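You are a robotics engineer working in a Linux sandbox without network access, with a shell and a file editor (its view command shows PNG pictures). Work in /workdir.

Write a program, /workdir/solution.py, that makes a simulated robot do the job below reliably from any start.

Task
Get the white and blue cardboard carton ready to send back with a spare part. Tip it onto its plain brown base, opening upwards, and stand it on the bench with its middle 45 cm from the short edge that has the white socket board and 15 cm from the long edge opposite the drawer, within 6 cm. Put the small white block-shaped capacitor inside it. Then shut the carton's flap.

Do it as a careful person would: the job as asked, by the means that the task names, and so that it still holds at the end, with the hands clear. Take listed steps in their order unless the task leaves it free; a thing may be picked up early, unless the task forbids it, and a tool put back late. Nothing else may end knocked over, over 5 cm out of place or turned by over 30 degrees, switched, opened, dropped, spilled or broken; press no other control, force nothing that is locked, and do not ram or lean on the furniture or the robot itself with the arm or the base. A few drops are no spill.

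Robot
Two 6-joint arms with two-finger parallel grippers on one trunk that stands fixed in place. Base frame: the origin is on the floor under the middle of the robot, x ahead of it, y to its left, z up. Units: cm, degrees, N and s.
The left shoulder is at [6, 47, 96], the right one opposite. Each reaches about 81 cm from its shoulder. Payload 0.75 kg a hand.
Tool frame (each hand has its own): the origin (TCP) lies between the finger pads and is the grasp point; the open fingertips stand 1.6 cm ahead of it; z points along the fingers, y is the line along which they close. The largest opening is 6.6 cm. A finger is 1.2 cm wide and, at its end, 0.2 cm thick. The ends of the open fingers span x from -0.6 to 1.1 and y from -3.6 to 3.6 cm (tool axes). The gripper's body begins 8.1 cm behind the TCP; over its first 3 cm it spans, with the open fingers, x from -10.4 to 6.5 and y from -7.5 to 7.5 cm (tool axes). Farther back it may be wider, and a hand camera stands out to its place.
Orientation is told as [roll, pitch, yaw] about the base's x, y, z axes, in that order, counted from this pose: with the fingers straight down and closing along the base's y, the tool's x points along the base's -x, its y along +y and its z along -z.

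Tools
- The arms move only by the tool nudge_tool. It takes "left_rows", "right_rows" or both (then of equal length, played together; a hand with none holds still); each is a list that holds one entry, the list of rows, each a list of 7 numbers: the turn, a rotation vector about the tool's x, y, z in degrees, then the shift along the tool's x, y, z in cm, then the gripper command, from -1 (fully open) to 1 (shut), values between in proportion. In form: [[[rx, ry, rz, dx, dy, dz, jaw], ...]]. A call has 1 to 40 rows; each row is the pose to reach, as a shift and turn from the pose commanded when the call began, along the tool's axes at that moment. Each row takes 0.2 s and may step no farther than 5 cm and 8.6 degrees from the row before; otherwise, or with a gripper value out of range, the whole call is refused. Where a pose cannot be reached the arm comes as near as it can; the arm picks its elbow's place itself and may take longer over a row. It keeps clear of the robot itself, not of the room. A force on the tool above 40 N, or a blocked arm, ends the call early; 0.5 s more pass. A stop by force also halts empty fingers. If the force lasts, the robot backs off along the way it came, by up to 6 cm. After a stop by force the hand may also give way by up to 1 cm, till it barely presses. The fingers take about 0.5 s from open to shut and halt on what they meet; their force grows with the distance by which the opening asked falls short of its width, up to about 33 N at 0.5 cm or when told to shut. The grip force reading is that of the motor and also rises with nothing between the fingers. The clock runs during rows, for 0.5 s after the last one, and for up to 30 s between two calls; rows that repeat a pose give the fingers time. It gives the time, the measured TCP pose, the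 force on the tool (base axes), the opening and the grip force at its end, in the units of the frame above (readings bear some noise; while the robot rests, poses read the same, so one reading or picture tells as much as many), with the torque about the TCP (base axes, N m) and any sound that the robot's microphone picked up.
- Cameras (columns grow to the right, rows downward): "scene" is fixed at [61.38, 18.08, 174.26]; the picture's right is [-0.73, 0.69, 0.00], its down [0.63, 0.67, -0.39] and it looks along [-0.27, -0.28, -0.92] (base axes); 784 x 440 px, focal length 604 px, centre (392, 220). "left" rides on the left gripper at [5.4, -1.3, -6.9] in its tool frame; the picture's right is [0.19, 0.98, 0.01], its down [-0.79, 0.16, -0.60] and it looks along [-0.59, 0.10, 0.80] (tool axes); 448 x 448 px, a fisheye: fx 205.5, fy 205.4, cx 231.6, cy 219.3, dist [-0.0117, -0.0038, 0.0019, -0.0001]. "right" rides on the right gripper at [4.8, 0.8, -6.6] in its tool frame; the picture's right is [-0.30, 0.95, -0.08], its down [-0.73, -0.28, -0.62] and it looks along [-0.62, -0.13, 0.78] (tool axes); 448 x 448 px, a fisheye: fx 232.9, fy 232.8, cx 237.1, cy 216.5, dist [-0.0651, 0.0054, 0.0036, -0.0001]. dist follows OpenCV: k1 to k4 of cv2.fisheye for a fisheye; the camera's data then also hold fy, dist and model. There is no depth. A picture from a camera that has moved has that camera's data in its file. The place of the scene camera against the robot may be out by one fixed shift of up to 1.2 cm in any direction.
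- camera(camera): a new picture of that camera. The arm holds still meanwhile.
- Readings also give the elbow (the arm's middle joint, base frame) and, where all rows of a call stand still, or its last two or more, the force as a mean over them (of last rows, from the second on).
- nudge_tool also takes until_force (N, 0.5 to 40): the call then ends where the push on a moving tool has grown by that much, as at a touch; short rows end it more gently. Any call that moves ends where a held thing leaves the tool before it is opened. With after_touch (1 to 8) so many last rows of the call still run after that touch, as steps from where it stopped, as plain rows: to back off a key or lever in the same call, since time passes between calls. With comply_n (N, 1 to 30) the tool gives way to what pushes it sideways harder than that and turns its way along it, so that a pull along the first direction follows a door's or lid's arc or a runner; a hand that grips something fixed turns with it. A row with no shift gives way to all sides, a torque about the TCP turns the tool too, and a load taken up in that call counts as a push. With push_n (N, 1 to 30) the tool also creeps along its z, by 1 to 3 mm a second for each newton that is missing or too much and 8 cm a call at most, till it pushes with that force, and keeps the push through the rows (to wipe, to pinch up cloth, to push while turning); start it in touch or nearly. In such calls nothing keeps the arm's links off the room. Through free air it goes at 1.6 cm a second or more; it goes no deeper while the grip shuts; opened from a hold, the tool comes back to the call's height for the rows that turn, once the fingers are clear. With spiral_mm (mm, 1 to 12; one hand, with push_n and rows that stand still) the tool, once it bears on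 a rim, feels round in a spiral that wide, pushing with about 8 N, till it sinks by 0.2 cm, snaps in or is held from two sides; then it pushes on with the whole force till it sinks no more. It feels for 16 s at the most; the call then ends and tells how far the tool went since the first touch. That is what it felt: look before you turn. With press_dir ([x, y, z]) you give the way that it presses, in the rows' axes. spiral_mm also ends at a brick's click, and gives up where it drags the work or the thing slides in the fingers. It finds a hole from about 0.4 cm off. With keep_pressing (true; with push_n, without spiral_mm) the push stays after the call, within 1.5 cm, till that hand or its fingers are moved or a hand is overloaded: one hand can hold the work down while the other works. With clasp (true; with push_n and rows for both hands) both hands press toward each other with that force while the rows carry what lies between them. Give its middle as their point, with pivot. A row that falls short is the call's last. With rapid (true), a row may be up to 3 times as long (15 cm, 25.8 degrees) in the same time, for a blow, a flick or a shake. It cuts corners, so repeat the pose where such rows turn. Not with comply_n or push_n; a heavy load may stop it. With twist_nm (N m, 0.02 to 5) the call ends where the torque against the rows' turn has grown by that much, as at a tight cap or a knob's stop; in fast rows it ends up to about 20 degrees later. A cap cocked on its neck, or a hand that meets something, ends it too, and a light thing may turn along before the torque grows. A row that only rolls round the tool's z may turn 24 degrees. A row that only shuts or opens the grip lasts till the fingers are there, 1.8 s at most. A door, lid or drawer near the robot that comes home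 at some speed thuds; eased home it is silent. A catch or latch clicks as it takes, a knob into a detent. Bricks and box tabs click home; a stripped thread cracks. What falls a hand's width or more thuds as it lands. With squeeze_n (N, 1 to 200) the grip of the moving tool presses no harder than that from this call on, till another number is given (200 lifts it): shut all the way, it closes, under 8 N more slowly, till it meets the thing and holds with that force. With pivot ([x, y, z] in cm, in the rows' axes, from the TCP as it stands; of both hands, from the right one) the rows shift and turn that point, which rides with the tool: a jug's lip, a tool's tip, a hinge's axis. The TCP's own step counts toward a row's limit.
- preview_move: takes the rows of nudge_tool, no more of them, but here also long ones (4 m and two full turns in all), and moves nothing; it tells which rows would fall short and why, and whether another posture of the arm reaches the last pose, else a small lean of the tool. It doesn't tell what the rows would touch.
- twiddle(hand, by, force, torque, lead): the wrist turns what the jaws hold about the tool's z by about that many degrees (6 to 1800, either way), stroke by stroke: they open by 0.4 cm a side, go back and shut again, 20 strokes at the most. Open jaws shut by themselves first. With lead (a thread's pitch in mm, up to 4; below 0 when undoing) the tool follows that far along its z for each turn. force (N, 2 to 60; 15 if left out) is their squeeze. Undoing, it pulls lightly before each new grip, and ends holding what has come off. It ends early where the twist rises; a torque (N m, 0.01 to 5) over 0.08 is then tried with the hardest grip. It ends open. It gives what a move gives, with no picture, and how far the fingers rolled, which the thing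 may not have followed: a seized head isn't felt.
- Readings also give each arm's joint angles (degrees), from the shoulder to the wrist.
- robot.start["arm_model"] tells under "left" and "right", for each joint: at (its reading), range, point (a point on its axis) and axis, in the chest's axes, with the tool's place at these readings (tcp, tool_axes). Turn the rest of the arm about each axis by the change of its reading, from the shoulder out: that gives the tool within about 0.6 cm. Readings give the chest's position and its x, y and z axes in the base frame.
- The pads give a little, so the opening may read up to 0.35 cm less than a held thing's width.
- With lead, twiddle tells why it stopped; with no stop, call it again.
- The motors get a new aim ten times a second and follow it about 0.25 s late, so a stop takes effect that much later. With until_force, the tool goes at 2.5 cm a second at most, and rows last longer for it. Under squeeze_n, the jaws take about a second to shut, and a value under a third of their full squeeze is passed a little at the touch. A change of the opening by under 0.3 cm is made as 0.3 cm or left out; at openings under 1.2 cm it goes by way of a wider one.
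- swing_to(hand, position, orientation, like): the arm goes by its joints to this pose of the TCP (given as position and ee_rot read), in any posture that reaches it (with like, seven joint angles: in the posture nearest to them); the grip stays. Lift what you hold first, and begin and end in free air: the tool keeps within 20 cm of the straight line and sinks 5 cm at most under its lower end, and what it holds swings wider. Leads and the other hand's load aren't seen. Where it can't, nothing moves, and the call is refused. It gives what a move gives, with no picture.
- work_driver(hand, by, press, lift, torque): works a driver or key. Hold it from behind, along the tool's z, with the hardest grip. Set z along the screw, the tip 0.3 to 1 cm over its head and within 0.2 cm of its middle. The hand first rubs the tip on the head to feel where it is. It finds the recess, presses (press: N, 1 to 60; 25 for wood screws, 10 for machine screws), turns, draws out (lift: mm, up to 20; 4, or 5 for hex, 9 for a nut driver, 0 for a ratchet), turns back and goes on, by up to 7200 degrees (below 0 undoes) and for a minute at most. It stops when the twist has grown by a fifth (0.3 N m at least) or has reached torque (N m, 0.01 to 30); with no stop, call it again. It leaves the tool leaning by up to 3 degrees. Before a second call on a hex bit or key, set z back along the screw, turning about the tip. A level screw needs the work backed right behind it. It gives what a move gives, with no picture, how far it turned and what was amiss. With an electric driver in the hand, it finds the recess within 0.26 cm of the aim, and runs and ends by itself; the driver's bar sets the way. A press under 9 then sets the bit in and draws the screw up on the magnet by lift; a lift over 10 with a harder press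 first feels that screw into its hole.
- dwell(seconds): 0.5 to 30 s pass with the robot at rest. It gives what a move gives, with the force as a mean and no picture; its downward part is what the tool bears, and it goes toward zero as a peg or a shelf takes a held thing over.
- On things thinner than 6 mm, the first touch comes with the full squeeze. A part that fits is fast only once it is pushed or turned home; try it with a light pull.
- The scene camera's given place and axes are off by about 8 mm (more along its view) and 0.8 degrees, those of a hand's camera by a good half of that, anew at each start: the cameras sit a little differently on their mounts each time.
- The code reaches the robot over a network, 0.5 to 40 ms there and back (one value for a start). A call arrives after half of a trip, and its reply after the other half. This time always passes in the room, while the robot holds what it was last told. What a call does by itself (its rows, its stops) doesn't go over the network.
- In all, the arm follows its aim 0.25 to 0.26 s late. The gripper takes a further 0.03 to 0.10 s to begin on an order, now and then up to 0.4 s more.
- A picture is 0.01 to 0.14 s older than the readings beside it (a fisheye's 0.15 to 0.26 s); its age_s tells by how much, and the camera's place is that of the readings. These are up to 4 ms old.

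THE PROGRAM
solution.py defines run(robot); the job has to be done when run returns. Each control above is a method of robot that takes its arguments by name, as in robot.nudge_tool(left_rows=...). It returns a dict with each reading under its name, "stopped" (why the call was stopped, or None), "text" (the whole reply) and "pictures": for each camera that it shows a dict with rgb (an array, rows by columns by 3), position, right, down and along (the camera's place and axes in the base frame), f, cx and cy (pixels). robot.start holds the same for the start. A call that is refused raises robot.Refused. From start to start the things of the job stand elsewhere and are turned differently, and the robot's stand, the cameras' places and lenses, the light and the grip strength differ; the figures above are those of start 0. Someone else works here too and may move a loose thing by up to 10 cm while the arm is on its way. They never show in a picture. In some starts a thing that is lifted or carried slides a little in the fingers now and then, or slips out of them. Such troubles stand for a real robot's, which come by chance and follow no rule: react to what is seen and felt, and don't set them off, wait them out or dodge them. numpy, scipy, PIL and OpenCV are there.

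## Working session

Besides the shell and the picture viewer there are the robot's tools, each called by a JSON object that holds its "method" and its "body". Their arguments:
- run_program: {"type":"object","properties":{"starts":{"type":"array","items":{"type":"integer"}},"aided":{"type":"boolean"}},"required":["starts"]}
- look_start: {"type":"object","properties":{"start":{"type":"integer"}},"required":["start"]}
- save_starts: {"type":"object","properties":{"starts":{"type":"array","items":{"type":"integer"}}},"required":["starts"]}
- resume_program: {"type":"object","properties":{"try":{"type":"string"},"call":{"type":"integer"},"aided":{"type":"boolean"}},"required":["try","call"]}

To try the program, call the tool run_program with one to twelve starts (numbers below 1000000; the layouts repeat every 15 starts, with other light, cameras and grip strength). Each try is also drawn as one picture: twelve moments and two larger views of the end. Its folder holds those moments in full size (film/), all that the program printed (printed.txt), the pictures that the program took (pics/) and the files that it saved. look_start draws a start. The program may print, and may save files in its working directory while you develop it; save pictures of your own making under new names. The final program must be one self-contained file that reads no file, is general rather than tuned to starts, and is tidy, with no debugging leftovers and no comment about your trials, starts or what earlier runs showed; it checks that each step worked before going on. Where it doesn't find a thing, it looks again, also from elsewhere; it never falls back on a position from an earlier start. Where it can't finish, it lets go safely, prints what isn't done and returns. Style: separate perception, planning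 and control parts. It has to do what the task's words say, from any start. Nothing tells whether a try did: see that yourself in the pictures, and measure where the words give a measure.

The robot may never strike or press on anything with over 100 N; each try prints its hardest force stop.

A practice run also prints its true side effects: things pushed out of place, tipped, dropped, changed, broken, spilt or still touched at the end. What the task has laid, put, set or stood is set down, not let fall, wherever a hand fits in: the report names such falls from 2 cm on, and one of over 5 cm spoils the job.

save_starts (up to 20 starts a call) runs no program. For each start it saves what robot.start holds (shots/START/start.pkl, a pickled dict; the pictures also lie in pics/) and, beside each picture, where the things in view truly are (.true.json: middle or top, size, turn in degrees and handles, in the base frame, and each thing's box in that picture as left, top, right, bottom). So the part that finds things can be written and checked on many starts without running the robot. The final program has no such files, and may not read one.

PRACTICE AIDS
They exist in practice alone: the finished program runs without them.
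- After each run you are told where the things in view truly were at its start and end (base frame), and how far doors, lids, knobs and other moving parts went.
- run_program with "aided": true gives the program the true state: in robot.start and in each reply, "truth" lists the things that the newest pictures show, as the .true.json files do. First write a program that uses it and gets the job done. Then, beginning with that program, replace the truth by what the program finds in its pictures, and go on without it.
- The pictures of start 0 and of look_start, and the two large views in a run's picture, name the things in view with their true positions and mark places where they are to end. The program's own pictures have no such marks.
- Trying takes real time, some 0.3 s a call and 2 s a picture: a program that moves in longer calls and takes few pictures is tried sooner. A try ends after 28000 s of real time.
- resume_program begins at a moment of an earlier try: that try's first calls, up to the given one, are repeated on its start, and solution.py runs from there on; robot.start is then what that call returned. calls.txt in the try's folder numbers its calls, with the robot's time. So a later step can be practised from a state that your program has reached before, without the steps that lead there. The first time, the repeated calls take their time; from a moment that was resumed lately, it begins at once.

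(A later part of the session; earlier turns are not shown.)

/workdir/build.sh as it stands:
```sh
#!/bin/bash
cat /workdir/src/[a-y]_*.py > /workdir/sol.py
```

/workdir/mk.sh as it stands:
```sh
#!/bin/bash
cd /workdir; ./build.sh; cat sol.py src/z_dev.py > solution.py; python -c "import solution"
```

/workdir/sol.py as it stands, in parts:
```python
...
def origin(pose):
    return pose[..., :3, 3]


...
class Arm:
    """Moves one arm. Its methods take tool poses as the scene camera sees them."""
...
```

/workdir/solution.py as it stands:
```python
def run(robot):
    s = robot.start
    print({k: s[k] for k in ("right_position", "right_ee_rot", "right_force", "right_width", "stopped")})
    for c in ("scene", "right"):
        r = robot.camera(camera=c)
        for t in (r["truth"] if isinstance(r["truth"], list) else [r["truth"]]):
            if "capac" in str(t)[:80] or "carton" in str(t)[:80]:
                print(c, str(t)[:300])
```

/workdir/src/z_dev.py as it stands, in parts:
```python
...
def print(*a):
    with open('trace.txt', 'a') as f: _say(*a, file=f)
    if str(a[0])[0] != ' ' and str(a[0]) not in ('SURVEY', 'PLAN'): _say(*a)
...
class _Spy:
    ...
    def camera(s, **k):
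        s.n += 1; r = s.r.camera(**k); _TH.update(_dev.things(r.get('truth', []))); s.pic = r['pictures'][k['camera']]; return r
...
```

{"method": "resume_program", "body": {"try": "055_start4001", "call": 163, "aided": true}}

```text
start 4001: the program ran to its end; ended at 285 s after 2 calls; force stops 0; side effects: capacitor box is still touched; torch box is still touched; picture: runs/056_start4001/film.png
truly, at the start (base frame, cm): torch carton middle [53.6, 0.0, 82.5], turned 45.0 degrees; bench back strip top [82.0, -29.9, 76.4], turned 138.0 degrees; fan capacitor middle [48.5, -5.9, 77.3], turned -103.0 degrees; torch carton top [51.4, 2.5, 82.4], turned 45.0 degrees; carton flap middle [59.0, -7.1, 77.6], turned to 89.8 degrees (shut 0.0, open 150.0); plastic cup middle [43.1, 7.9, 80.9], turned 145.0 degrees
truly, at the end (base frame, cm): torch carton middle [67.5, -16.4, 79.8], turned 137.0 degrees; fan capacitor middle [67.8, -16.6, 81.9], turned 136.0 degrees; carton flap middle [72.7, -21.2, 88.4], turned to 113.4 degrees (shut 0.0, open 150.0); spirit pad tin middle [76.2, -2.8, 77.4], turned 116.0 degrees; insulating tape middle [68.4, 4.2, 77.4], turned 136.0 degrees; glass fuse middle [88.2, -7.4, 76.7], turned -90.0 degrees; tape roll middle [84.7, 3.2, 78.7], turned 142.0 degrees; plastic cup middle [43.1, 7.9, 80.9], turned 145.0 degrees; fan rotor middle [70.3, 19.5, 78.1], turned -173.0 degrees; red screwdriver middle [91.8, 17.8, 77.3], turned 55.0 degrees; torch barrel middle [101.0, 8.7, 77.8], turned 174.0 degrees
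truly, parts that move: carton flap turns from 0 (shut) to 150 (open) degrees: 89.8 at the start, 89.8 to 113.4 on the way, 113.4 at the end; iron mains switch turns from -12 (shut) to 12 (open) degrees: -12 at the start, -12 to -12 on the way, -12 at the end
{'right_position': [65.76, -15.55, 82.37], 'right_ee_rot': [24.2, -28.7, -42.6], 'right_force': [7.8, 4.7, 10.1], 'right_width': 2.53, 'stopped': None}
scene {'name': 'torch carton', 'centre': [67.5, -16.4, 79.8], 'size': [10.0, 16.0, 6.9], 'yaw': 137.0, 'tilt': 0, 'foot_top_z': [76.4, 83.3]}
scene {'name': 'fan capacitor', 'centre': [67.8, -16.6, 81.9], 'size': [5.3, 2.4, 1.8], 'yaw': 136.0, 'tilt': 44, 'foot_top_z': [79.4, 84.4]}
scene {'name': 'torch carton', 'top': [67.5, -16.4, 76.6], 'size': [9.2, 15.2], 'yaw': 137.0}
scene {'name': 'carton flap', 'centre': [72.7, -21.2, 88.4], 'handles': [[74.2, -22.6, 93.0]], 'moves': 'turns', 'axis': [0.68, 0.73, 0.0], 'pivot': [71.2, -19.8, 83.4], 'now': 113.4, 'shut_open': [0.0, 150.0]}
right {'name': 'torch carton', 'centre': [67.5, -16.4, 79.8], 'size': [10.0, 16.0, 6.9], 'yaw': 137.0, 'tilt': 0, 'foot_top_z': [76.4, 83.3]}
right {'name': 'fan capacitor', 'centre': [67.8, -16.6, 81.9], 'size': [5.3, 2.4, 1.8], 'yaw': 136.0, 'tilt': 44, 'foot_top_z': [79.4, 84.4]}
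right {'name': 'carton flap', 'centre': [72.7, -21.2, 88.4], 'handles': [[74.2, -22.6, 93.0]], 'moves': 'turns', 'axis': [0.68, 0.73, 0.0], 'pivot': [71.2, -19.8, 83.4], 'now': 113.4, 'shut_open': [0.0, 150.0]}
```

```bash
cd /workdir && cp sol.py solution.py && grep -n "^def \|^class " src/e_plan.py && sed -n '/^def plan_pick/,/^def plan_sweep/p' src/e_plan.py
```

```text
19:class Scene:
78:def unexplored_scene(height, carton):
84:def penalty(margin, least, easy):
90:def clearance(distance, tool, balls):
95:def behind_fingertips(balls, length):
100:def strain(model, path):
109:def crowding(scene, model, path, opening):
116:def grazing(model, carton, path, touch_from):
124:def blindness(model, carton, tool, opening):
132:def cheapest(cost, count):
136:def cheapest_of_each(kinds, cost, limit):
143:def best_plan(plans):
147:def leaning(about_y, about_x, spin):
156:def choose(scene, model, frame, options, opening):
164:def sweep_options(model, start, end):
187:def plan_sweep(scene, models, end):
198:def load_extremes(load):
204:def drop_options(model, flap, load=SQUARE_LOAD, opening=2 * CAPACITOR_HALF[1]):
223:def plan_drop(scene, model, *held):
232:def pick_options(scene, model, lengthwise, play, extra):
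252:def hemming(model, carton, capacitor, paths, opening):
259:def plan_pick(scene, model, tool=None):
271:def hindrance(scene, model, poses):
282:def plan_lift(scene, model, tool):
300:def wall_grips(play=(-12, 0, 12)):
317:def entry_path(grip):
325:def brushing(model, carton, entries):
329:def carry_path(scene, carton, target):
337:def outline(carton):
342:def footing(scene, poses):
351:def upright_poses(scene, spots):
357:def goal_stands(scene, models):
377:def halfway_stands(scene, models):
392:def onward_cost(scene, models):
400:def reaching(models, point):
409:def plan_carry(scene, models):
420:def whipping(scene, pinched, pads):
435:def _plan_carry_with(scene, model, stands):
462:def plan_push(scene, models):
478:def plan_look(scene, models, point, distance, wanted_slant, shunned):
494:def plan_escape(scene, model, tool, opening):
508:def plan_route(scene, model, posture, end_posture, opening, loaded=False):
def plan_pick(scene, model, tool=None):
    """With the pose of a tool that is already near, the path keeps to about its orientation."""
    picks = []
    for grip in CAPACITOR_GRIPS:
        (cost, paths), opening = pick_options(scene, model, *grip)
        cost += hemming(model, scene.carton, scene.capacitor, paths, opening)
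        if tool is not None:
            cost += (norm(difference(tool, scene.capacitor @ paths[:, 0])[0]) / 18) ** 2
        picks.append(Pick(cost.min(), model, paths[cost.argmin()], opening))
    return best_plan(picks)


def hindrance(scene, model, poses):
    """For each of these poses of the carton, how much more it costs to take the capacitor than without a carton."""
    if scene.capacitor is None:
        return np.zeros(len(poses))
    (cost, paths), opening = pick_options(scene, model, *CAPACITOR_GRIPS[0])
    some = cheapest(cost, 60)
    carton = Carton(np.eye(4), max(scene.carton.flap, WIDE_FLAP))
    hemmed = hemming(model, carton, (inverse(poses) @ scene.capacitor)[:, None, None], paths[some], opening)
    return (cost[some] + hemmed).min(-1) - cost.min()


def plan_lift(scene, model, tool):
    """The tool pose at the end of a straight lift that takes the load away from the bench's edge and the carton."""
    aside, inward, rise, lean = combinations(range(-6, 7, 3), range(0, 10, 3), [4.0], (0, 12, 24))
    offsets = np.column_stack([aside, inward, rise]) @ scene.bench[:3, :3].T
    turns = lean[:, None] * unit(np.cross(tool[:3, 2], origin(tool) - model.shoulder))      # which ease the reach
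    progress = np.linspace([0.25], [1.0], 4)
    paths = nudged(tool, turns[:, None] * progress, offsets[:, None] * progress)
    cost = 0.03 * norm(offsets) + 0.005 * lean + 1.5 * ramp(scene.edge_distance(origin(paths[:, -1])), 10.0, 0.0)
    cost += 2 * penalty(clearance(scene.carton.distance, paths, model.hand_balls(3.0)), 0.0, 5.0).mean(-1)
    return choose(scene, model, np.eye(4), Options(cost, paths), 3.0).path[-1]


# ---- Carrying the carton by a wall ----

# Where along the front wall and the two end walls the fingers may take hold, by each wall's heading.
WALL_PLACES = {-90: (-4.5, -2.2, 0.0, 2.2, 4.5), 0: (-1.2, 0.0, 1.2, 2.2), 180: (-2.2, -1.2, 0.0, 1.2)}


def wall_grips(play=(-12, 0, 12)):
    """Tool poses in the carton's frame as the fingers close on a wall, aslant by the angles in `play`;
    the same once the carton has turned to lie flat against the pads; and a cost for each."""
    grips, holds, costs = [], [], []
    for heading, places in WALL_PLACES.items():
        wall = turn(Z, heading)
        along, depth, pitch, spin, tip, twist = combinations(places, (1.9, 2.7), range(-60, 61, 15), (0, 180),
                                                             play, play)
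        pinch = wall @ shift(along[:, None] * X + (np.abs(wall[:3, 1]) @ CARTON_HALF - 0.1) * Y
                             + (CARTON_HALF[2] - depth)[:, None] * Z)
        hand = leaning(pitch, 0.0, spin) @ shift(-PAD)
        grips.append(pinch @ turn(X, tip) @ turn(Z, twist) @ hand)
        holds.append(pinch @ hand)
        costs.append(0.4 * (2.7 - depth) + 0.3 * (pitch / 60) ** 2 + 0.35 * (tip ** 2 + twist ** 2) / 12 ** 2)
    return np.concatenate(grips), np.concatenate(holds), np.concatenate(costs)


def entry_path(grip):
    """The way onto a wall, in the carton's frame: far off, just outside the rim, half way, and there."""
    outward = unit(Z - grip[..., :3, 2])
    outward = outward / outward[..., 2:]
    outside = shift(5.5 * outward) @ grip
    return np.stack([backed(outside, HOVER), outside, shift(2.7 * outward) @ grip, grip], -3)


def brushing(model, carton, entries):
    return penalty(clearance(carton.distance, entries, model.hand_balls(WALL_OPENING)), 0.5, 1.8).max(-1)


def carry_path(scene, carton, target):
    """The carton's poses from just after the lift to just above the target. It turns once it is under way."""
    rotation_vector, offset = (part[..., None, :] for part in difference(carton.pose, target))
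    progress = np.linspace(0.06, 1.0, 9)[:, None]
    poses = nudged(carton.pose[..., None, :, :], rotation_vector * ramp(progress, 0.2, 1.0), offset * progress)
    return raised(scene.lowered(Carton(poses, carton.flap)).pose, CARRY_HEIGHT)


def outline(carton):
    return np.concatenate([carton.corners, apply(carton.pose, EDGE_POINTS[~EDGE_ON_FLAP][::4]),
                           apply(carton.flap_pose, EDGE_POINTS[EDGE_ON_FLAP][::4])], -2)


def footing(scene, poses):
    """How badly the carton would stand at these upright poses."""
    floor = np.column_stack(combinations(np.linspace(-1, 1, 5), np.linspace(-1, 1, 7), [-1])) * CARTON_HALF
    floor = apply(poses, floor)
    cost = penalty(scene.edge_distance(floor).min(-1), 1.0, 4.0)
    cost += 2 * penalty(scene.things_distance(floor).min(-1), 1.0, 4.5)
    return cost + 0.5 * ramp(scene.clutter.plan_distance("unseen", floor), 2.0, -2.0).mean(-1)


def upright_poses(scene, spots):
    """The carton standing on each of these spots of the bench's frame, turned every way."""
    spot, yaw = combinations(range(len(spots)), range(0, 360, 15))
    return scene.bench @ shift(np.array(spots)[spot.astype(int)] + CARTON_HALF[2] * Z) @ turn(Z, yaw)


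def goal_stands(scene, models):
    """Poses of the carton about the goal, with how much more than at the best one the rest of the job costs."""
    poses = upright_poses(scene, [GOAL] + [GOAL + radius * turn(Z, heading)[:3, 0]
                                           for radius, heading in product((2.0, 3.6), range(0, 360, 45))])
    cost = footing(scene, poses) + 0.8 * (norm((origin(poses) - scene.goal)[:, :2]) / 3.6) ** 2
    if scene.capacitor is not None:
        apart = norm((outline(Carton(poses, WIDE_FLAP)) - origin(scene.capacitor))[..., :2]).min(-1)
        cost += 1.5 * ramp(apart, 10.0, 3.0) ** 2
    filling, shutting, flap = [], [], max(scene.carton.flap, WIDE_FLAP)
    for model in reaching(models, scene.goal):
        for costs, options, moments in ((filling, drop_options(model, flap), [2]),
                                        (shutting, sweep_options(model, flap, 0.0), [1, 5, 8])):
            some = np.argsort(options.cost)[::max(len(options.cost) // 120, 1)]
            paths = poses[:, None, None] @ options.paths[some][:, moments]
            costs.append((options.cost[some] + strain(model, paths)).min(-1))
        filling[-1] += np.minimum(hindrance(scene, model, poses), 4.0)
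    cost += np.min(filling, 0) + np.min(shutting, 0)
    return Options(cost - cost.min(), poses)


def halfway_stands(scene, models):
    """Poses of the carton on its way to the goal, with what it costs to take it up from there again."""
    here = apply(inverse(scene.bench), scene.focus[None])[0]
    poses = upright_poses(scene, [here + part * (GOAL - here) + aside * Y
                                  for part, aside in product((0.3, 0.45, 0.6, 0.75), (-8, -5, -2, 1, 4))])
    grips, _, grip_costs = wall_grips(play=(0,))
    regrips = []
    for model in reaching(models, scene.goal):
        cost = grip_costs + brushing(model, Carton(np.eye(4), scene.carton.flap), entry_path(grips))
        some = cheapest(cost, 150)
        ends = np.stack([poses, shift((scene.goal - origin(poses)) * (1, 1, 0)) @ poses], 1)
        regrips.append((cost[some] + strain(model, ends[:, None] @ grips[some, None])).min(-1))
    return Options(REGRIP_COST + footing(scene, poses) + np.min(regrips, 0), poses)


def onward_cost(scene, models):
    """What the harder of filling and shutting costs with the carton where it stands."""
    if scene.filled:
        return plan_sweep(scene, models, 0.0).cost
    scene = replace(scene, carton=replace(scene.carton, flap=max(scene.carton.flap, WIDE_FLAP)), capacitor=None)
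    return max(plan_sweep(scene, models, 0.0).cost, best_plan(plan_drop(scene, model) for model in models).cost)


def reaching(models, point):
    """The arms that stand a chance of reaching the point; at least the nearer one."""
    nearest = min(norm(model.shoulder - point) for model in models)
    return [model for model in models if norm(model.shoulder - point) <= max(nearest, 82.0)]


Carry = namedtuple("Carry", "cost model path hold target")


def plan_carry(scene, models):
    """Carries the carton to the goal or, where that is too hard at one go, part of the way."""
    def carry_to(stands):
        return best_plan(_plan_carry_with(scene, model, stands) for model in reaching(models, scene.carton.centre))

    direct = carry_to(goal_stands(scene, models))
    if direct.cost < 2 * REGRIP_COST:
        return direct
    return best_plan([direct, carry_to(halfway_stands(scene, models))])


def whipping(scene, pinched, pads):
    """How near the carton may swing to its neighbours as the pads turn it flat against them. Where they heave it
    up, it also wobbles sideways; and as the flap lags behind, no part is counted on to rise over anything."""
    def closeness(poses):
        points = outline(replace(scene.carton, pose=poses))
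        points[..., 2] = np.minimum(points[..., 2], outline(scene.carton)[:, 2])
        return ramp(scene.things_distance(points), 2.0, -2.0) ** 2

    rest = scene.carton.pose
    wobble = 3.0 + 0.35 * norm(difference(rest, pinched)[0][:, :2])
    swung = [closeness(shift(pads) @ turn(Z, side * wobble) @ shift(-pads) @ blend(rest, pinched, part))
             for side, part in product((-1, 1), (0.1, 1.0))]
    return 24 * np.maximum(np.max(swung, 0) - closeness(rest), 0.0).max(-1)


def _plan_carry_with(scene, model, stands):
    carton = scene.carton
    grips, holds, cost = wall_grips()
    entries = carton.pose @ entry_path(grips)
    pinched = carton.pose @ grips @ inverse(holds)
    jammed = carton.corners[:8, 2].min() - Carton(pinched, carton.flap).corners[:, :8, 2].min(-1)
    hand_body = behind_fingertips(model.hand_balls(0.0), 9.0)
    cost += strain(model, entries[:, 1:]) + crowding(scene, model, entries, WALL_OPENING)
    cost += brushing(model, carton, entries) + 0.5 * np.maximum(jammed, 0)
    cost += penalty(clearance(carton.distance, carton.pose @ holds, hand_body), 0.5, 1.5)
    cost += blindness(model, carton, entries[:, 0], WALL_OPENING) + whipping(scene, pinched, origin(entries[:, -1]))

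    grip, stand = combinations(cheapest(cost, 120), cheapest(stands.cost, 200)).astype(int)
    ends = stands.paths[stand, None] @ entry_path(holds)[grip][:, 1::2]
    cost = cost[grip] + stands.cost[stand] + strain(model, ends)
    cost += 0.6 * (norm(difference(carton.pose, stands.paths)[0])[stand] / 120) ** 2
    keep = cheapest(cost, 300)
    grip, stand, cost = grip[keep], stand[keep], cost[keep] + crowding(scene, model, ends[keep], WALL_OPENING)

    carried = carry_path(scene, Carton(pinched[grip], carton.flap), stands.paths[stand])
    tools = carried @ holds[grip, None]
    cost += 0.5 * strain(model, tools) + crowding(scene, model, tools, 0.0)
    cost += ramp(scene.things_distance(outline(Carton(carried, carton.flap))).min(-1), 1.7, -1.0).sum(-1) * 3
    best = cost.argmin()
    return Carry(cost[best], model, entry_path(grips[grip[best]]), holds[grip[best]], stands.paths[stand[best]])


def plan_push(scene, models):
    """A path in the carton's frame that slides it toward the goal: far off, by a wall, and through."""
    miss = apply(inverse(scene.carton.pose), scene.goal[None])[0, :2]
    axis = np.abs(miss).argmax()
    way = np.sign(miss[axis]) * np.eye(3)[axis]
    poses = leaning(*combinations(range(-60, 61, 15), range(-60, 61, 15), range(0, 360, 45)))
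    tips = np.outer(np.array([-2.5, -2.5, -0.4, abs(miss[axis]) - 1.4]) - CARTON_HALF[axis], way)
    paths = shift(tips + np.outer([HOVER, -0.5, -0.5, -0.5], Z)) @ poses[:, None] @ shift(-FINGERTIP)
    carton = Carton(np.eye(4), scene.carton.flap)
    costs = (grazing(model, carton, paths[:, :3], 2) + blindness(model, carton, paths[:, 0], 0.0) for model in models)
    return best_plan(choose(scene, model, scene.carton.pose, Options(cost, paths), 0.0)
                     for model, cost in zip(models, costs))


# ---- Getting from one place to another ----

def plan_look(scene, models, point, distance, wanted_slant, shunned):
    """A tool pose from which the hand's camera sees the point, a little ahead of the fingers,
    and from another side than from the shunned places."""
    heading, slant, spin = combinations(range(0, 360, 20), (5, 15, 25, 35, 45), range(0, 360, 20))
    cameras = backed(shift(point) @ turn(Z, heading) @ leaning(slant, 0.0, spin), distance) @ turn(X, -15.0)
    outlook = ((slant - wanted_slant) / 20) ** 2
    for place in shunned:
        outlook += 3 * ramp(angle_between(unit(origin(cameras) - point), unit(place - point)), 30.0, 10.0)
    plans = []
    for model in models:
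        tools = cameras @ inverse(model.camera_mount)
        cost = outlook + penalty(clearance(scene.distance, tools, model.hand_balls(FULL_OPENING)), 2.0, 5.0)
        plans.append(choose(scene, model, np.eye(4), Options(cost, tools[:, None]), FULL_OPENING))
    return best_plan(plans)


def plan_escape(scene, model, tool, opening):
    """The tool pose at the end of a short straight way that takes the hand clear; None if it is clear."""
    hand = model.hand_balls(opening)
    if clearance(scene.distance, tool, hand) > 3.5:
        return None
    directions = np.column_stack(combinations(*[range(-2, 3)] * 3))
    directions = unit(directions[np.abs(directions).max(1) == 2]) @ scene.carton.pose[:3, :3].T
    paths = shift(np.arange(0.7, 12.0, 0.7)[:, None] * directions[:, None]) @ tool
    margin = clearance(scene.distance, paths, hand)
    cost = (np.cumsum(0.03 + penalty(margin, 0.3, 1.5) + 0.1 * strain(model, paths[:, :, None]), 1)
            + 5 * penalty(margin, 2.0, 3.5) - 0.3 * directions[:, 2:])
    return paths[np.unravel_index(cost.argmin(), cost.shape)]


def plan_route(scene, model, posture, end_posture, opening, loaded=False):
    """Postures that lead to the end posture clear of everything. A load is kept low and over the bench."""
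    def lifted(base, level, inward):
        tool = model.tool_pose(base)
        tool = raised(tool, max(scene.height + level - tool[2, 3], 0.0))
        homeward = (model.shoulder - origin(tool)) * (1, 1, 0)
        tool = shift(inward * ramp(norm(homeward), 30.0, 45.0) * unit(homeward)) @ tool
        change = (model.solve(model.within_reach(tool))[0] - base + 180) % 360 - 180
        return np.clip(base + change, model.LOW, model.HIGH - 3)

    def cost(route):
        postures = np.concatenate([np.linspace(a, b, 16) for a, b in zip(route, route[1:])])
        tools = model.as_seen(model.tool_pose(postures))
        centres, radii = model.arm_balls(postures)
        centres, radii = np.concatenate([centres[:, 6:], apply(tools, hand[0])], 1), np.r_[radii[6:], hand[1]]
        rate = 0.02 + penalty((scene.distance(centres) - radii).min(-1), 0.8, 3.0 if loaded else 5.0)
        if loaded:
            rate += 0.005 * (tools[:, 2, 3] - scene.height) + 0.3 * ramp(scene.edge_distance(origin(tools)), 10.0, 0.0)
        return rate[1:] @ norm(np.diff(centres, axis=0)).max(-1)

    hand = model.hand_balls(opening)
    if loaded:
        hand = np.vstack([hand[0], PAD]), np.r_[hand[1], CAPACITOR_HALF[0]]
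    levels = (0.0, 6.0, 12.0, 18.0, 26.0, 34.0)
    routes = (np.array([posture, lifted(posture, first, inward),
                        lifted(end_posture, second, max(inward, 0.0)), end_posture])
              for first, second, inward in product(levels, levels, (0.0, -8.0 if loaded else 10.0))
              if abs(first - second) < 13 or min(first, second) == 0)
    return min(routes, key=cost)[1:]
```

```bash
cd /workdir && sed -n 1,258p src/e_plan.py; cat src/z_dev.py; cat z_extra.base
```

```text
# ======================================================================================
# Planning
# ======================================================================================
# Each planner tries many ways of doing its step and gives the cheapest. A cost of about 1 stands
# for one margin that is used up, and a step that costs more than AFFORDABLE is not attempted.

AFFORDABLE = 20.0
REGRIP_COST = 3.0
WALL_OPENING = 4.0          # between the fingers as they slip over a wall
CARRY_HEIGHT = 3.6
WIDE_FLAP = 115.0           # leaves the hand room inside the carton
HOVER = 9.0                 # the hand's camera takes its first look from this far back
PAD = np.array([0.35, 0.0, 0.8])


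@dataclass
class Scene:
    """What is known of the work. The capacitor's pose is None while it is not known to lie on the bench."""
    bench: np.ndarray
    clutter: Clutter
    carton: Carton
    capacitor: np.ndarray = None
    filled: bool = False
    ruled_out: tuple = ()       # places where a close look showed no capacitor

    @property
    def height(self):
        return self.bench[2, 3]

    @property
    def goal(self):
        return apply(self.bench, GOAL[None])[0]

    @property
    def lookouts(self):
        """Points on the bench from above which a hand's camera sees all of the work."""
        return apply(self.bench, GOAL + np.array([[-20.0, -5.0, 0.0], [10.0, 0.0, 0.0], [-10.0, 14.0, 0.0]]))

    @property
    def focus(self):
        """The point on the bench under the carton."""
        return np.r_[self.carton.centre[:2], self.height]

    @property
    def miss(self):
        return norm(self.focus - self.goal)

    def bears(self, carton):
        """Whether there is a carton, and it is on the bench."""
        return carton is not None and self.edge_distance(carton.centre[None])[0] > -2.0

    def rule_out_capacitor(self):
        self.ruled_out += (origin(self.capacitor),)
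        self.capacitor = None

    def lowered(self, carton):
        return replace(carton, pose=raised(carton.pose, self.height - carton.corners[..., 2].min(-1)))

    def edge_distance(self, points):
        return apply(inverse(self.bench), points)[..., :2].min(-1)

    def ground_distance(self, points):
        return np.minimum(np.maximum(points[..., 2] - self.height, -self.edge_distance(points)),
                          box_distance(points, *TRUNK_PLATE) - 1.5)

    def things_distance(self, points):
        nearest = self.clutter.distance(points)
        if self.capacitor is not None:
            nearest = np.minimum(nearest, capacitor_distance(apply(inverse(self.capacitor), points)))
        return nearest

    def distance(self, points):
        return np.min([self.ground_distance(points), self.things_distance(points), self.carton.distance(points)], 0)


def unexplored_scene(height, carton):
    """A scene that holds just the carton, on a bench without edges."""
    bench = shift([-500.0, -500.0, height])
    return Scene(bench, Clutter(bench), carton)


def penalty(margin, least, easy):
    """0 for a margin that is easy, 1 for the least that will do, and steeply more below that."""
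    shortfall = np.maximum(easy - margin, 0.0) / (easy - least)
    return shortfall ** 2 + 10 * np.maximum(shortfall - 1, 0.0)


def clearance(distance, tool, balls):
    """The least distance between the balls, which ride on the tool, and an obstacle."""
    return (distance(apply(tool, balls[0])) - balls[1]).min(-1)


def behind_fingertips(balls, length):
    chosen = balls[0][:, 2] < FINGERTIP[2] - length
    return balls[0][chosen], balls[1][chosen]


def strain(model, path):
    """How hard the arm finds it to pass through the tool poses, which run along the last stacked axis."""
    posture, spare = model.solve(model.as_read(path))
    room = np.minimum(posture - model.LOW, model.HIGH - posture)[..., [0, 1, 3, 4, 5]].min(-1)
    cost = penalty(spare, 0.0, 2.5) + penalty(room, 4.0, 16.0) + penalty(posture[..., 4], 12.0, 28.0)
    leap = np.abs(np.diff(posture, axis=-2)).max((-1, -2), initial=0.0)
    return cost.max(-1) + penalty(-leap, -90.0, -45.0)


def crowding(scene, model, path, opening):
    """How near the hand comes to the bench and to the things on it, other than the carton."""
    balls = model.hand_balls(opening)
    ground = clearance(scene.ground_distance, path, behind_fingertips(balls, 5.0))
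    return (penalty(ground, 1.0, 3.0) + penalty(clearance(scene.things_distance, path, balls), 0.6, 2.5)).max(-1)


def grazing(model, carton, path, touch_from):
    """How near a shut hand comes to the card on its way there, and then with all but its fingertips."""
    centres, radii = model.hand_balls(0.0)
    gaps = carton.distance(apply(path, centres)) - radii
    return (penalty(gaps[..., :touch_from, :].min((-1, -2)), 0.6, 1.8)
            + penalty(gaps[..., touch_from:, centres[:, 2] < FINGERTIP[2] - 5.0].min((-1, -2)), 0.3, 1.5))


def blindness(model, carton, tool, opening):
    """How little of the carton the hand's camera sees past the fingers."""
    centres, radii = (part[:4 * len(FINGER_BALLS)] for part in model.hand_balls(opening))
    rays = unit(apply(inverse(tool @ model.camera_mount), edge_points(carton)[::11]))
    covered = meets_balls(rays, apply(inverse(model.camera_mount), centres), radii + 0.2)
    return ramp((~covered & (angle_between(rays, Z) < 58.0)).mean(-1), 0.6, 0.15)


def cheapest(cost, count):
    return np.argsort(cost, axis=None)[:count]


def cheapest_of_each(kinds, cost, limit):
    """For each distinct row of `kinds`, the index of its cheapest entry, if that is under the limit."""
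    order = np.argsort(cost)
    best = order[np.unique(kinds[order], axis=0, return_index=True)[1]]
    return best[cost[best] <= max(limit, cost.min())]


def best_plan(plans):
    return min(plans, key=lambda plan: plan.cost)


def leaning(about_y, about_x, spin):
    """A tool that points down, spun about its fingers and then leant over."""
    return turn(Y, about_y) @ turn(X, about_x) @ turn(Z, spin) @ POINTING_DOWN


Plan = namedtuple("Plan", "cost model path")        # the path is told in the frame of the thing worked on
Options = namedtuple("Options", "cost paths")


def choose(scene, model, frame, options, opening):
    paths = frame @ options.paths
    cost = options.cost + strain(model, paths) + crowding(scene, model, paths, opening)
    return Plan(cost.min(), model, options.paths[cost.argmin()])


# ---- Swinging the flap with shut fingers ----

def sweep_options(model, start, end):
    """Paths in the carton's frame: far off, next to the flap, along its arc, and away from it again."""
    side = np.sign(start - end)
    along, pitch, lean, spin, follow = combinations(
        (-5, 0, 5), range(-20, 81, 20), (-70, -55, -40, -20, 0, 20, 40, 55, 70), range(0, 360, 45), (0.0, 0.3))
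    flaps = np.r_[np.full(5, start), np.linspace(start, end, 7), end]
    gaps = np.r_[np.full(5, 3.0), np.full(7, 0.3), 3.0]
    carton = Carton(np.eye(4), flaps)
    tips = origin(carton.flap_pose @ shift(7.4 * X + side * gaps[:, None] * Z)) + along[:, None, None] * Y
    poses = leaning(pitch[:, None] - follow[:, None] * flaps, lean[:, None], spin[:, None])
    outward, _, normal = carton.flap_pose[0, :3, :3].T
    backward = -poses[:, 0, :3, 2]
    past_the_edge = unit(backward - np.outer(backward @ normal, normal) + 0.3 * outward)
    tips[:, :5] += HOVER * np.linspace([1.0], [0.0], 5) * past_the_edge[:, None]
    paths = shift(tips) @ poses @ shift(-FINGERTIP)
    steepness = 90.0 - angle_between(poses[..., :3, 2], -side * carton.flap_pose[:, :3, 2])
    cost = grazing(model, carton, paths, 5) + penalty(steepness.min(-1), 0.0, 25.0)
    cost += 0.15 * np.abs(along) / 5 + 0.4 * (angle_between(paths[:, -2, :3, 2], -Z) / 60) ** 2
    cost += blindness(model, Carton(np.eye(4), start), paths[:, 0], 0.0)
    keep = np.flatnonzero(cost < cost.min() + 2.0)
    return Options(cost[keep], np.delete(paths[keep], [1, 2, 3], axis=1))


def plan_sweep(scene, models, end):
    return best_plan(choose(scene, model, scene.carton.pose, sweep_options(model, scene.carton.flap, end), 0.0)
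                     for model in reaching(models, scene.focus))


# ---- Taking the capacitor and setting it down in the carton ----

SQUARE_LOAD = shift(PAD) @ POINTING_DOWN
RELEASE = 1.0               # the fingers open by this much to let the capacitor go


def load_extremes(load):
    """The held capacitor's corners and its stiff lead, which may be at either end unless the print was seen."""
    ends = (1,) if load[2, 2] < -0.5 else (1, -1)
    return apply(load, np.vstack([box_corners(CAPACITOR_HALF)] + [end * CAPACITOR_LEAD for end in ends]))


def drop_options(model, flap, load=SQUARE_LOAD, opening=2 * CAPACITOR_HALF[1]):
    """Paths in the carton's frame from above the rim down to the floor; `load` is the capacitor's pose in the hand."""
    x, y, pitch, lean, spin, gap = combinations(
        range(-2, 3), range(-3, 4), (-10, 0, 10, 18, 26, 34), range(-24, 25, 8),
        (*range(-40, 41, 20), *range(140, 221, 20)), (0.2, 1.0))
    balls = model.hand_balls(opening + RELEASE - 0.3)
    corners = capacitor_corners(load)
    poses = shift(x[:, None] * X + y[:, None] * Y) @ leaning(pitch, lean, spin)
    lowest = apply(poses, np.concatenate([corners, balls[0][:4] + 0.3 * Z]))[..., 2].min(-1)
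    poses = raised(poses, -CARTON_HALF[2] + 0.2 + gap - lowest)
    carton = Carton(np.eye(4), flap)
    cost = penalty(clearance(carton.distance, poses, behind_fingertips(balls, 2.5)), 0.3, 1.6)
    cost += penalty((CARTON_HALF - np.abs(apply(poses, load_extremes(load))))[..., :2].min((-1, -2)), 0.5, 1.8)
    cost += 0.4 * gap + 0.01 * (x ** 2 + y ** 2)
    keep = cheapest_of_each(np.column_stack([pitch, lean, spin, np.sign(y)]), cost, 3.0)
    paths = raised(poses[keep, None], np.array([2 * CARTON_HALF[2] + 1.8, 4.0, 0.0]))
    return Options(cost[keep] + penalty(clearance(carton.distance, paths[:, :2], balls), 0.5, 2.0).max(-1), paths)


def plan_drop(scene, model, *held):
    return choose(scene, model, scene.carton.pose, drop_options(model, scene.carton.flap, *held), 3.0)


Pick = namedtuple("Pick", "cost model path opening")
# Whether the fingers close on the capacitor's ends, by how much they are wider than it before, and the cost.
CAPACITOR_GRIPS = ((False, 3.0, 0.0), (False, 1.8, 0.6), (True, 2.9, 1.8))


def pick_options(scene, model, lengthwise, play, extra):
    """Paths in the capacitor's frame: far off, just above it, and down with the fingertips on the bench.
    Their costs leave the carton out. Gives them and the fingers' opening."""
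    rotation = scene.capacitor[:3, :3]
    upright = np.abs(rotation[2]).argmax()
    axis = np.delete(np.arange(3), upright)[0 if lengthwise else 1]
    opening = 2 * CAPACITOR_HALF[axis] + play
    pitch, lean, spin, skew = combinations(range(-60, 61, 10), range(-18, 19, 6), (0, 180), range(-24, 25, 12))
    across = np.degrees(np.arctan2(-rotation[0, axis], rotation[1, axis]))
    poses = shift(origin(scene.capacitor)) @ turn(Z, across + skew) @ leaning(pitch, lean, spin) @ shift(-PAD)
    poses = raised(poses, scene.height - clearance(lambda points: points[..., 2], poses, model.hand_balls(opening)))
    above = raised(poses, 3.5)
    paths = np.stack([backed(above, HOVER), above, poses], 1)
    upper_bite = 2 * CAPACITOR_HALF[upright] - (opening - play / 2) * np.abs(poses[:, 2, 1])
    cost = extra + 0.8 * (pitch / 45) ** 2 + (lean / 16) ** 2 + 0.4 * (skew / 12) ** 2 + penalty(upper_bite, 0.5, 1.0)
    cost += 0.35 * (poses[:, :3, 0] @ rotation[:, 0] < 0)       # so that the lead ends up where there is room
    cost += strain(model, paths) + crowding(replace(scene, capacitor=None), model, paths, opening)
    return Options(cost, inverse(scene.capacitor) @ paths), opening


def hemming(model, carton, capacitor, paths, opening):
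    """How much the carton is in the way of the hand, and of its camera's sight, on paths to the capacitor."""
    sight = origin(paths @ model.camera_mount)[..., None, :] * np.linspace([0.2], [0.9], 8)
    return (penalty(clearance(carton.distance, capacitor @ paths, model.hand_balls(opening)), 0.6, 2.5)
            + ramp(carton.distance(apply(capacitor, sight)).min(-1), 1.8, 0.6)).max(-1)




# ---- development wrapper ----
import pickle as _pickle, sys as _sys, time as _time, os as _os, traceback as _tb
_sys.path.insert(0, '/workdir')
import dev as _dev
np.set_printoptions(precision=1, suppress=True, linewidth=220)
_LOG = []; _TH = {}; _Q = []
_say = print
def print(*a):
    with open('trace.txt', 'a') as f: _say(*a, file=f)
    if str(a[0])[0] != ' ' and str(a[0]) not in ('SURVEY', 'PLAN'): _say(*a)
def _true():
    if 'torch carton' in _TH and 'carton flap' in _TH:
        c, R, f = _dev.true_carton(_TH); return Carton(_dev.T(c, R), f)
class _Spy:
    def __init__(s, r):
        s.r = r; s.Refused = r.Refused; s.start = dict(r.start); s.n = 0
        if 'arm_model' not in s.start or 'left' not in s.start.get('pictures', {}):
            s.start.update(r.dwell(seconds=.5)); s.start['arm_model'] = _dev.load(0)[0]['arm_model']
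            s.start['pictures'] = {c: r.camera(camera=c)['pictures'][c] for c in ('left', 'right', 'scene')}
        _TH.update(_dev.things(s.start.get('truth', [])))
    def dwell(s, **k):
        s.n += 1; return s.r.dwell(**k)
    def camera(s, **k):
        s.n += 1; r = s.r.camera(**k); _TH.update(_dev.things(r.get('truth', []))); s.pic = r['pictures'][k['camera']]; return r
    def nudge_tool(s, **k):
        s.n += 1; l = s.r.nudge_tool(**k); d = 'left' if 'left_rows' in k else 'right'
        arm = _JOB.arms[d]; R = np.array(k[d + '_rows'][0]); _Q.append((s.n, d, arm.model.solve(arm.command @ shift(R[:, 3:6]) @ turn(R[:, :3]))[0], arm.model.posture(l), l['stopped']))
        who = [f.name for f in _tb.extract_stack() if not f.name.startswith('_') and f.name not in ('nudge_tool', 'w')][-2:]
        print(' ', s.n, '.'.join(who), d[0], len(k[d + '_rows'][0]), 't', l['time_s'], np.array(l[d + '_position']), 'F', np.round(l[d + '_force']), 'w', l[d + '_width'], 'g', l[d + '_grip_force'], (l['stopped'] or '').replace('the force on the tool changed by as much as was asked', 'TOUCH').split('; the comm')[0],
              *[x for x in l['text'].split('\n') if not x.startswith(('left_', 'right_', 'chest', 'time_s', 'truth', 'stopped in', 'right joints', 'left joints'))])
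        return l
def _wrap(owner, name, after):
    f = owner[name] if isinstance(owner, dict) else getattr(owner, name)
    def w(*a, **k):
        r = f(*a, **k); after(r, *a); return r
    owner.__setitem__(name, w) if isinstance(owner, dict) else setattr(owner, name, w)
def _cart(k):
    if k is None: return 'NONE'
    t = _true(); o = f'{k.centre} tilt {k.tilt:.1f} flap {k.flap:.1f}'
    if t is not None:
        a, b = difference(t.pose, k.pose); o += f' | true low {t.corners[:8, 2].min():.1f} tilt {t.tilt:.1f} flap {t.flap} err {a}{b}'
    return o
def _logview(v, eyes, arm=None, *a):
    arm = arm if isinstance(arm, Arm) else None; _AG.clear()
    _LOG.append(dict(pic=eyes.robot.pic, pose=v.pose.copy(), blind=v.blind > .1, th=dict(_TH), n=eyes.robot.n, who=[f.name for f in _tb.extract_stack()][-8:],
                     side=arm and arm.side, read=arm and arm.read_pose, tool=arm and arm.pose, opening=arm and arm.opening,
                     scene=_JOB.scene and (_JOB.scene.bench, _JOB.scene.carton.pose, _JOB.scene.carton.flap, _JOB.scene.capacitor)))
_wrap(Eyes, 'scene_view', _logview); _wrap(Eyes, 'hand_view', _logview)
_AG = []
_wrap(globals(), 'agreement', lambda r, *a: _AG.append(r))
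def _refit(r, e, arm, exp, *a):
    r = r[0]
    _LOG[-1]['expected'] = (exp.pose, exp.flap); _LOG[-1]['fit'] = r and (r.pose, r.flap, arm.pose)
    print('  refit', len(_LOG) - 1, np.round(np.array(_AG[-3:]).ravel() * 100), _cart(r), 'mis', *arm.model.misreading)
_wrap(Eyes, '_refit', _refit)
_wrap(Job, 'survey', lambda r, j: (sc := j.scene) and print('SURVEY', len(_LOG) - 1, _cart(sc.carton), 'bench %.1f miss %.1f' % (sc.height, sc.miss), 'cup', sc.clutter.cup, 'filled', sc.filled))
_wrap(globals(), 'affordable', lambda r, p, deed: print('PLAN', deed, p.model.side, '%.1f' % p.cost, 'z', p.path[-1][:3, 2]))
_wrap(globals(), 'plan_drop', lambda r, *a: print('  drop %.1f' % r.cost))
exec(open('/workdir/src/z_extra.txt').read())
_init = Job.__init__
def _jinit(s, r):
    global _JOB; _JOB = s; _init(s, r)
Job.__init__ = _jinit
_run = run
def run(robot):
    t = _time.time()
    try: _run(_Spy(robot))
    finally:
        _pickle.dump(_LOG, open('log.pkl', 'wb')); _pickle.dump(_Q, open('q.pkl', 'wb')); print('real', round(_time.time() - t))
def _cap(tag):
    def f(r, *a):
        c = _TH.get('fan capacitor'); e = ''
        if c and _true() is not None:
            e = f"err {origin(r.pose) - c['centre'] - _JOB.scene.carton.centre + _true().centre} yaw {(np.degrees(np.arctan2(r.pose[1, 0], r.pose[0, 0])) - c['yaw'] + 180) % 360 - 180:.0f} tilt {c['tilt']}"
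        print('  ' + tag, len(_LOG) - 1, '%.2f' % r.score, r.legible, origin(r.pose), r.pose[2, :3], e)
    return f
_wrap(globals(), 'find_capacitor', _cap('cap')); _wrap(globals(), 'gauge_capacitor', _cap('gauge'))
_wrap(globals(), 'shows_filling', lambda r, *a: print('  pale %.1f' % r))
_wrap(globals(), 'find_bench', lambda r, v, n: print('  bench', len(v), None if r is None else (origin(r), round(socket_board_share(v, r), 2))))
Job.MOST_STEPS = 12
```

```bash
cd /workdir && cp z_extra.base src/z_extra.txt && cat >> src/z_extra.txt <<'E'
_touch = Arm.touch
def _t(s, pose, *a, **k):
    print('TOUCH to', origin(pose), 'from', origin(s.pose)); _touch(s, pose, *a, **k); print('TOUCHED at', origin(s.pose))
Arm.touch = _t
E
./mk.sh
```

```text
(no output)
```

{"method": "run_program", "body": {"starts": [4001], "aided": true}}

```text
start 4001: the program ran to its end; ended at 301 s after 170 calls; force stops 0; side effects: none; picture: runs/057_start4001/film.png
truly, at the start (base frame, cm): torch carton middle [53.6, 0.0, 82.5], turned 45.0 degrees; bench back strip top [82.0, -29.9, 76.4], turned 138.0 degrees; fan capacitor middle [48.5, -5.9, 77.3], turned -103.0 degrees; torch carton top [51.4, 2.5, 82.4], turned 45.0 degrees; carton flap middle [59.0, -7.1, 77.6], turned to 89.8 degrees (shut 0.0, open 150.0); plastic cup middle [43.1, 7.9, 80.9], turned 145.0 degrees
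truly, at the end (base frame, cm): torch carton middle [64.5, -15.6, 79.9], turned 140.0 degrees; bench back strip top [82.0, -29.9, 76.4], turned 138.0 degrees; torch carton top [64.5, -15.6, 76.6], turned 140.0 degrees; carton flap middle [64.1, -15.3, 83.3], turned to -0.0 degrees (shut 0.0, open 150.0)
truly, parts that move: carton flap turns from 0 (shut) to 150 (open) degrees: 89.8 at the start, -0 to 115.4 on the way, -0 at the end; iron mains switch turns from -12 (shut) to 12 (open) degrees: -12 at the start, -12 to -12 on the way, -12 at the end
TOUCH to [ 59.9 -12.2  81. ] from [ 60.1 -12.1  83.4]
TOUCHED at [ 60.4 -11.8  83. ]
TOUCH to [47.4 -6.7 78.2] from [47.3 -6.7 81.6]
TOUCHED at [47.5 -6.7 77.7]
TOUCH to [ 63.9 -15.5  80.4] from [ 63.8 -15.5  84.3]
TOUCHED at [ 63.8 -15.4  79.9]
TOUCH to [ 58.5 -18.5  83.9] from [ 59.1 -18.7  87.4]
TOUCHED at [ 58.6 -18.5  83.1]
The carton stands packed and shut at its place.
real 253
```

```bash
cd /workdir && grep -n "TOUCH to" -A9 runs/057_start4001/trace.txt | sed -n 20,45p | cut -c1-200; cat > solution.py <<'E'
def run(robot):
    s = robot.start
    print({k: s[k] for k in ("right_position", "right_ee_rot", "right_force", "right_width", "stopped", "right_joint angles")})
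    r = robot.camera(camera="scene")
    for t in r["truth"]:
        if "capac" in str(t)[:80] or "torch carton" in str(t)[:80]:
            print(str(t)[:300])
E
```

```text
115-  105 touch.glide r 3 t 192.6 [47.5 -7.6 78.2] F [-11. -13.  11.] w 5.41 g 1.4 
116-TOUCHED at [47.5 -6.7 77.7]
--
133:TOUCH to [ 63.9 -15.5  80.4] from [ 63.8 -15.5  84.3]
134-  122 touch.glide r 5 t 216.6 [ 63.7 -17.1  82.8] F [5. 3. 6.] w 2.35 g 11.2 
135-  123 touch.glide r 3 t 217.7 [ 63.8 -17.   82.3] F [5. 5. 6.] w 2.35 g 11.2 
136-  124 touch.glide r 3 t 218.8 [ 63.6 -17.   81.9] F [-10.  -7.   3.] w 2.34 g 11.6 
137-  125 touch.glide r 3 t 219.9 [ 63.5 -17.   81.5] F [-14.  -8.   3.] w 2.34 g 11.9 
138-  126 touch.glide r 3 t 221.1 [ 63.5 -17.1  81.2] F [-10.  -7.   5.] w 2.34 g 12.1 
139-TOUCHED at [ 63.8 -15.4  79.9]
140-  127 lay_in.grip r 3 t 223.2 [ 63.5 -17.1  81.2] F [-3. -3. -0.] w 3.34 g 0.0 
141-  128 lay_in.glide r 13 t 226.3 [ 63.1 -17.6  89.5] F [-2. -3. -8.] w 3.34 g 0.1 
142-  refit 40 [100.  68. 100.  58.] [ 64.4 -14.8  79.9] tilt 0.1 flap 118.1 | true low 76.4 tilt 0.2 flap 115.4 err [0.1 0.1 0.3][-0.   0.9 -0. ] mis [ 0.8  0.9 -0. ] [ 0.4  1.6 -1.4]
--
168:TOUCH to [ 58.5 -18.5  83.9] from [ 59.1 -18.7  87.4]
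169-  156 touch.glide r 5 t 277.2 [ 58.3 -19.8  86. ] F [ 2. -0.  3.] w 0.0 g 17.0 
170-  157 touch.glide r 3 t 278.3 [ 58.2 -19.8  85.5] F [-2. -2.  6.] w 0.0 g 17.5 
171-  158 touch.glide r 3 t 279.4 [ 58.2 -19.8  85. ] F [-8. -3.  6.] w 0.0 g 17.9 
172-  159 touch.glide r 3 t 280.5 [ 58.1 -19.8  84.5] F [-8. -3.  7.] w 0.0 g 17.2 
173-  160 touch.glide r 3 t 281.6 [ 58.1 -19.9  84.3] F [-6. -2.  6.] w 0.0 g 17.4 
174-  161 touch.glide r 3 t 282.7 [ 58.1 -19.8  84.3] F [-13.  -5.  10.] w 0.0 g 17.3 
175-  162 touch.glide r 3 t 283.9 [ 58.2 -19.8  84.3] F [-13.  -4.  12.] w 0.0 g 17.7 
176-TOUCHED at [ 58.6 -18.5  83.1]
177-  163 shut_flap.glide r 4 t 285.2 [ 58.  -19.9  87.6] F [ 15.   5. -11.] w 0.0 g 17.3 
```

{"method": "resume_program", "body": {"try": "055_start4001", "call": 158, "aided": true}}

```text
start 4001: the program ran to its end; ended at 278 s after 1 calls; force stops 0; side effects: capacitor box is still touched; picture: runs/058_start4001/film.png
truly, at the start (base frame, cm): torch carton middle [53.6, 0.0, 82.5], turned 45.0 degrees; bench back strip top [82.0, -29.9, 76.4], turned 138.0 degrees; fan capacitor middle [48.5, -5.9, 77.3], turned -103.0 degrees; torch carton top [51.4, 2.5, 82.4], turned 45.0 degrees; carton flap middle [59.0, -7.1, 77.6], turned to 89.8 degrees (shut 0.0, open 150.0); plastic cup middle [43.1, 7.9, 80.9], turned 145.0 degrees
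truly, at the end (base frame, cm): torch carton middle [67.5, -16.4, 79.9], turned 137.0 degrees; fan capacitor middle [67.8, -16.8, 86.7], turned 135.0 degrees; torch carton top [67.5, -16.4, 76.6], turned 137.0 degrees; carton flap middle [72.7, -21.3, 88.4], turned to 113.2 degrees (shut 0.0, open 150.0); spirit pad tin middle [76.2, -2.8, 77.4], turned 116.0 degrees; insulating tape middle [68.4, 4.2, 77.4], turned 136.0 degrees; glass fuse middle [88.2, -7.4, 76.7], turned -90.0 degrees; tape roll middle [84.7, 3.2, 78.7], turned 142.0 degrees; glass fuse middle [96.8, -9.8, 76.7], turned -103.0 degrees; plastic cup middle [43.1, 7.9, 80.9], turned 145.0 degrees; fan rotor middle [70.3, 19.5, 78.1], turned -173.0 degrees; red screwdriver middle [91.8, 17.8, 77.3], turned 55.0 degrees; torch barrel middle [101.0, 8.7, 77.8], turned 174.0 degrees
truly, parts that move: carton flap turns from 0 (shut) to 150 (open) degrees: 89.8 at the start, 89.8 to 113.2 on the way, 113.2 at the end; iron mains switch turns from -12 (shut) to 12 (open) degrees: -12 at the start, -12 to -12 on the way, -12 at the end
{'right_position': [65.7, -15.67, 87.21], 'right_ee_rot': [25.6, -28.2, -43.7], 'right_force': [-14.7, -10.6, 1.2], 'right_width': 2.53, 'stopped': None, 'right_joint angles': [33.1, 52.7, 0.0, 49.5, -25.2, 47.6, 82.3]}
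{'name': 'torch carton', 'centre': [67.5, -16.4, 79.9], 'size': [10.0, 16.0, 6.9], 'yaw': 137.0, 'tilt': 0, 'foot_top_z': [76.4, 83.3]}
{'name': 'fan capacitor', 'centre': [67.8, -16.8, 86.7], 'size': [5.3, 2.4, 1.8], 'yaw': 135.0, 'tilt': 45, 'foot_top_z': [84.2, 89.2]}
{'name': 'torch carton', 'top': [67.5, -16.4, 76.6], 'size': [9.2, 15.2], 'yaw': 137.0}
```

{"method": "resume_program", "body": {"try": "055_start4001", "call": 160, "aided": true}}

```text
start 4001: the program ran to its end; ended at 281 s after 1 calls; force stops 0; side effects: capacitor box is still touched; picture: runs/059_start4001/film.png
truly, at the start (base frame, cm): torch carton middle [53.6, 0.0, 82.5], turned 45.0 degrees; bench back strip top [82.0, -29.9, 76.4], turned 138.0 degrees; fan capacitor middle [48.5, -5.9, 77.3], turned -103.0 degrees; torch carton top [51.4, 2.5, 82.4], turned 45.0 degrees; carton flap middle [59.0, -7.1, 77.6], turned to 89.8 degrees (shut 0.0, open 150.0); plastic cup middle [43.1, 7.9, 80.9], turned 145.0 degrees
truly, at the end (base frame, cm): torch carton middle [67.5, -16.4, 79.9], turned 137.0 degrees; fan capacitor middle [67.6, -16.8, 82.1], turned 136.0 degrees; torch carton top [67.5, -16.4, 76.6], turned 137.0 degrees; carton flap middle [72.7, -21.3, 88.4], turned to 113.2 degrees (shut 0.0, open 150.0); spirit pad tin middle [76.2, -2.8, 77.4], turned 116.0 degrees; insulating tape middle [68.4, 4.2, 77.4], turned 136.0 degrees; glass fuse middle [88.2, -7.4, 76.7], turned -90.0 degrees; tape roll middle [84.7, 3.2, 78.7], turned 142.0 degrees; plastic cup middle [43.1, 7.9, 80.9], turned 145.0 degrees; fan rotor middle [70.3, 19.5, 78.1], turned -173.0 degrees; red screwdriver middle [91.8, 17.8, 77.3], turned 55.0 degrees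; torch barrel middle [101.0, 8.7, 77.8], turned 174.0 degrees
truly, parts that move: carton flap turns from 0 (shut) to 150 (open) degrees: 89.8 at the start, 89.8 to 113.2 on the way, 113.2 at the end
{'right_position': [65.52, -15.66, 82.57], 'right_ee_rot': [23.4, -27.9, -42.7], 'right_force': [-9.1, -7.1, 4.8], 'right_width': 2.53, 'stopped': None, 'right_joint angles': [33.2, 57.1, 0.0, 49.5, -26.6, 45.5, 84.0]}
{'name': 'torch carton', 'centre': [67.5, -16.4, 79.9], 'size': [10.0, 16.0, 6.9], 'yaw': 137.0, 'tilt': 0, 'foot_top_z': [76.4, 83.3]}
{'name': 'fan capacitor', 'centre': [67.6, -16.8, 82.1], 'size': [5.3, 2.4, 1.8], 'yaw': 136.0, 'tilt': 43, 'foot_top_z': [79.6, 84.5]}
{'name': 'torch carton', 'top': [67.5, -16.4, 76.6], 'size': [9.2, 15.2], 'yaw': 137.0}
```

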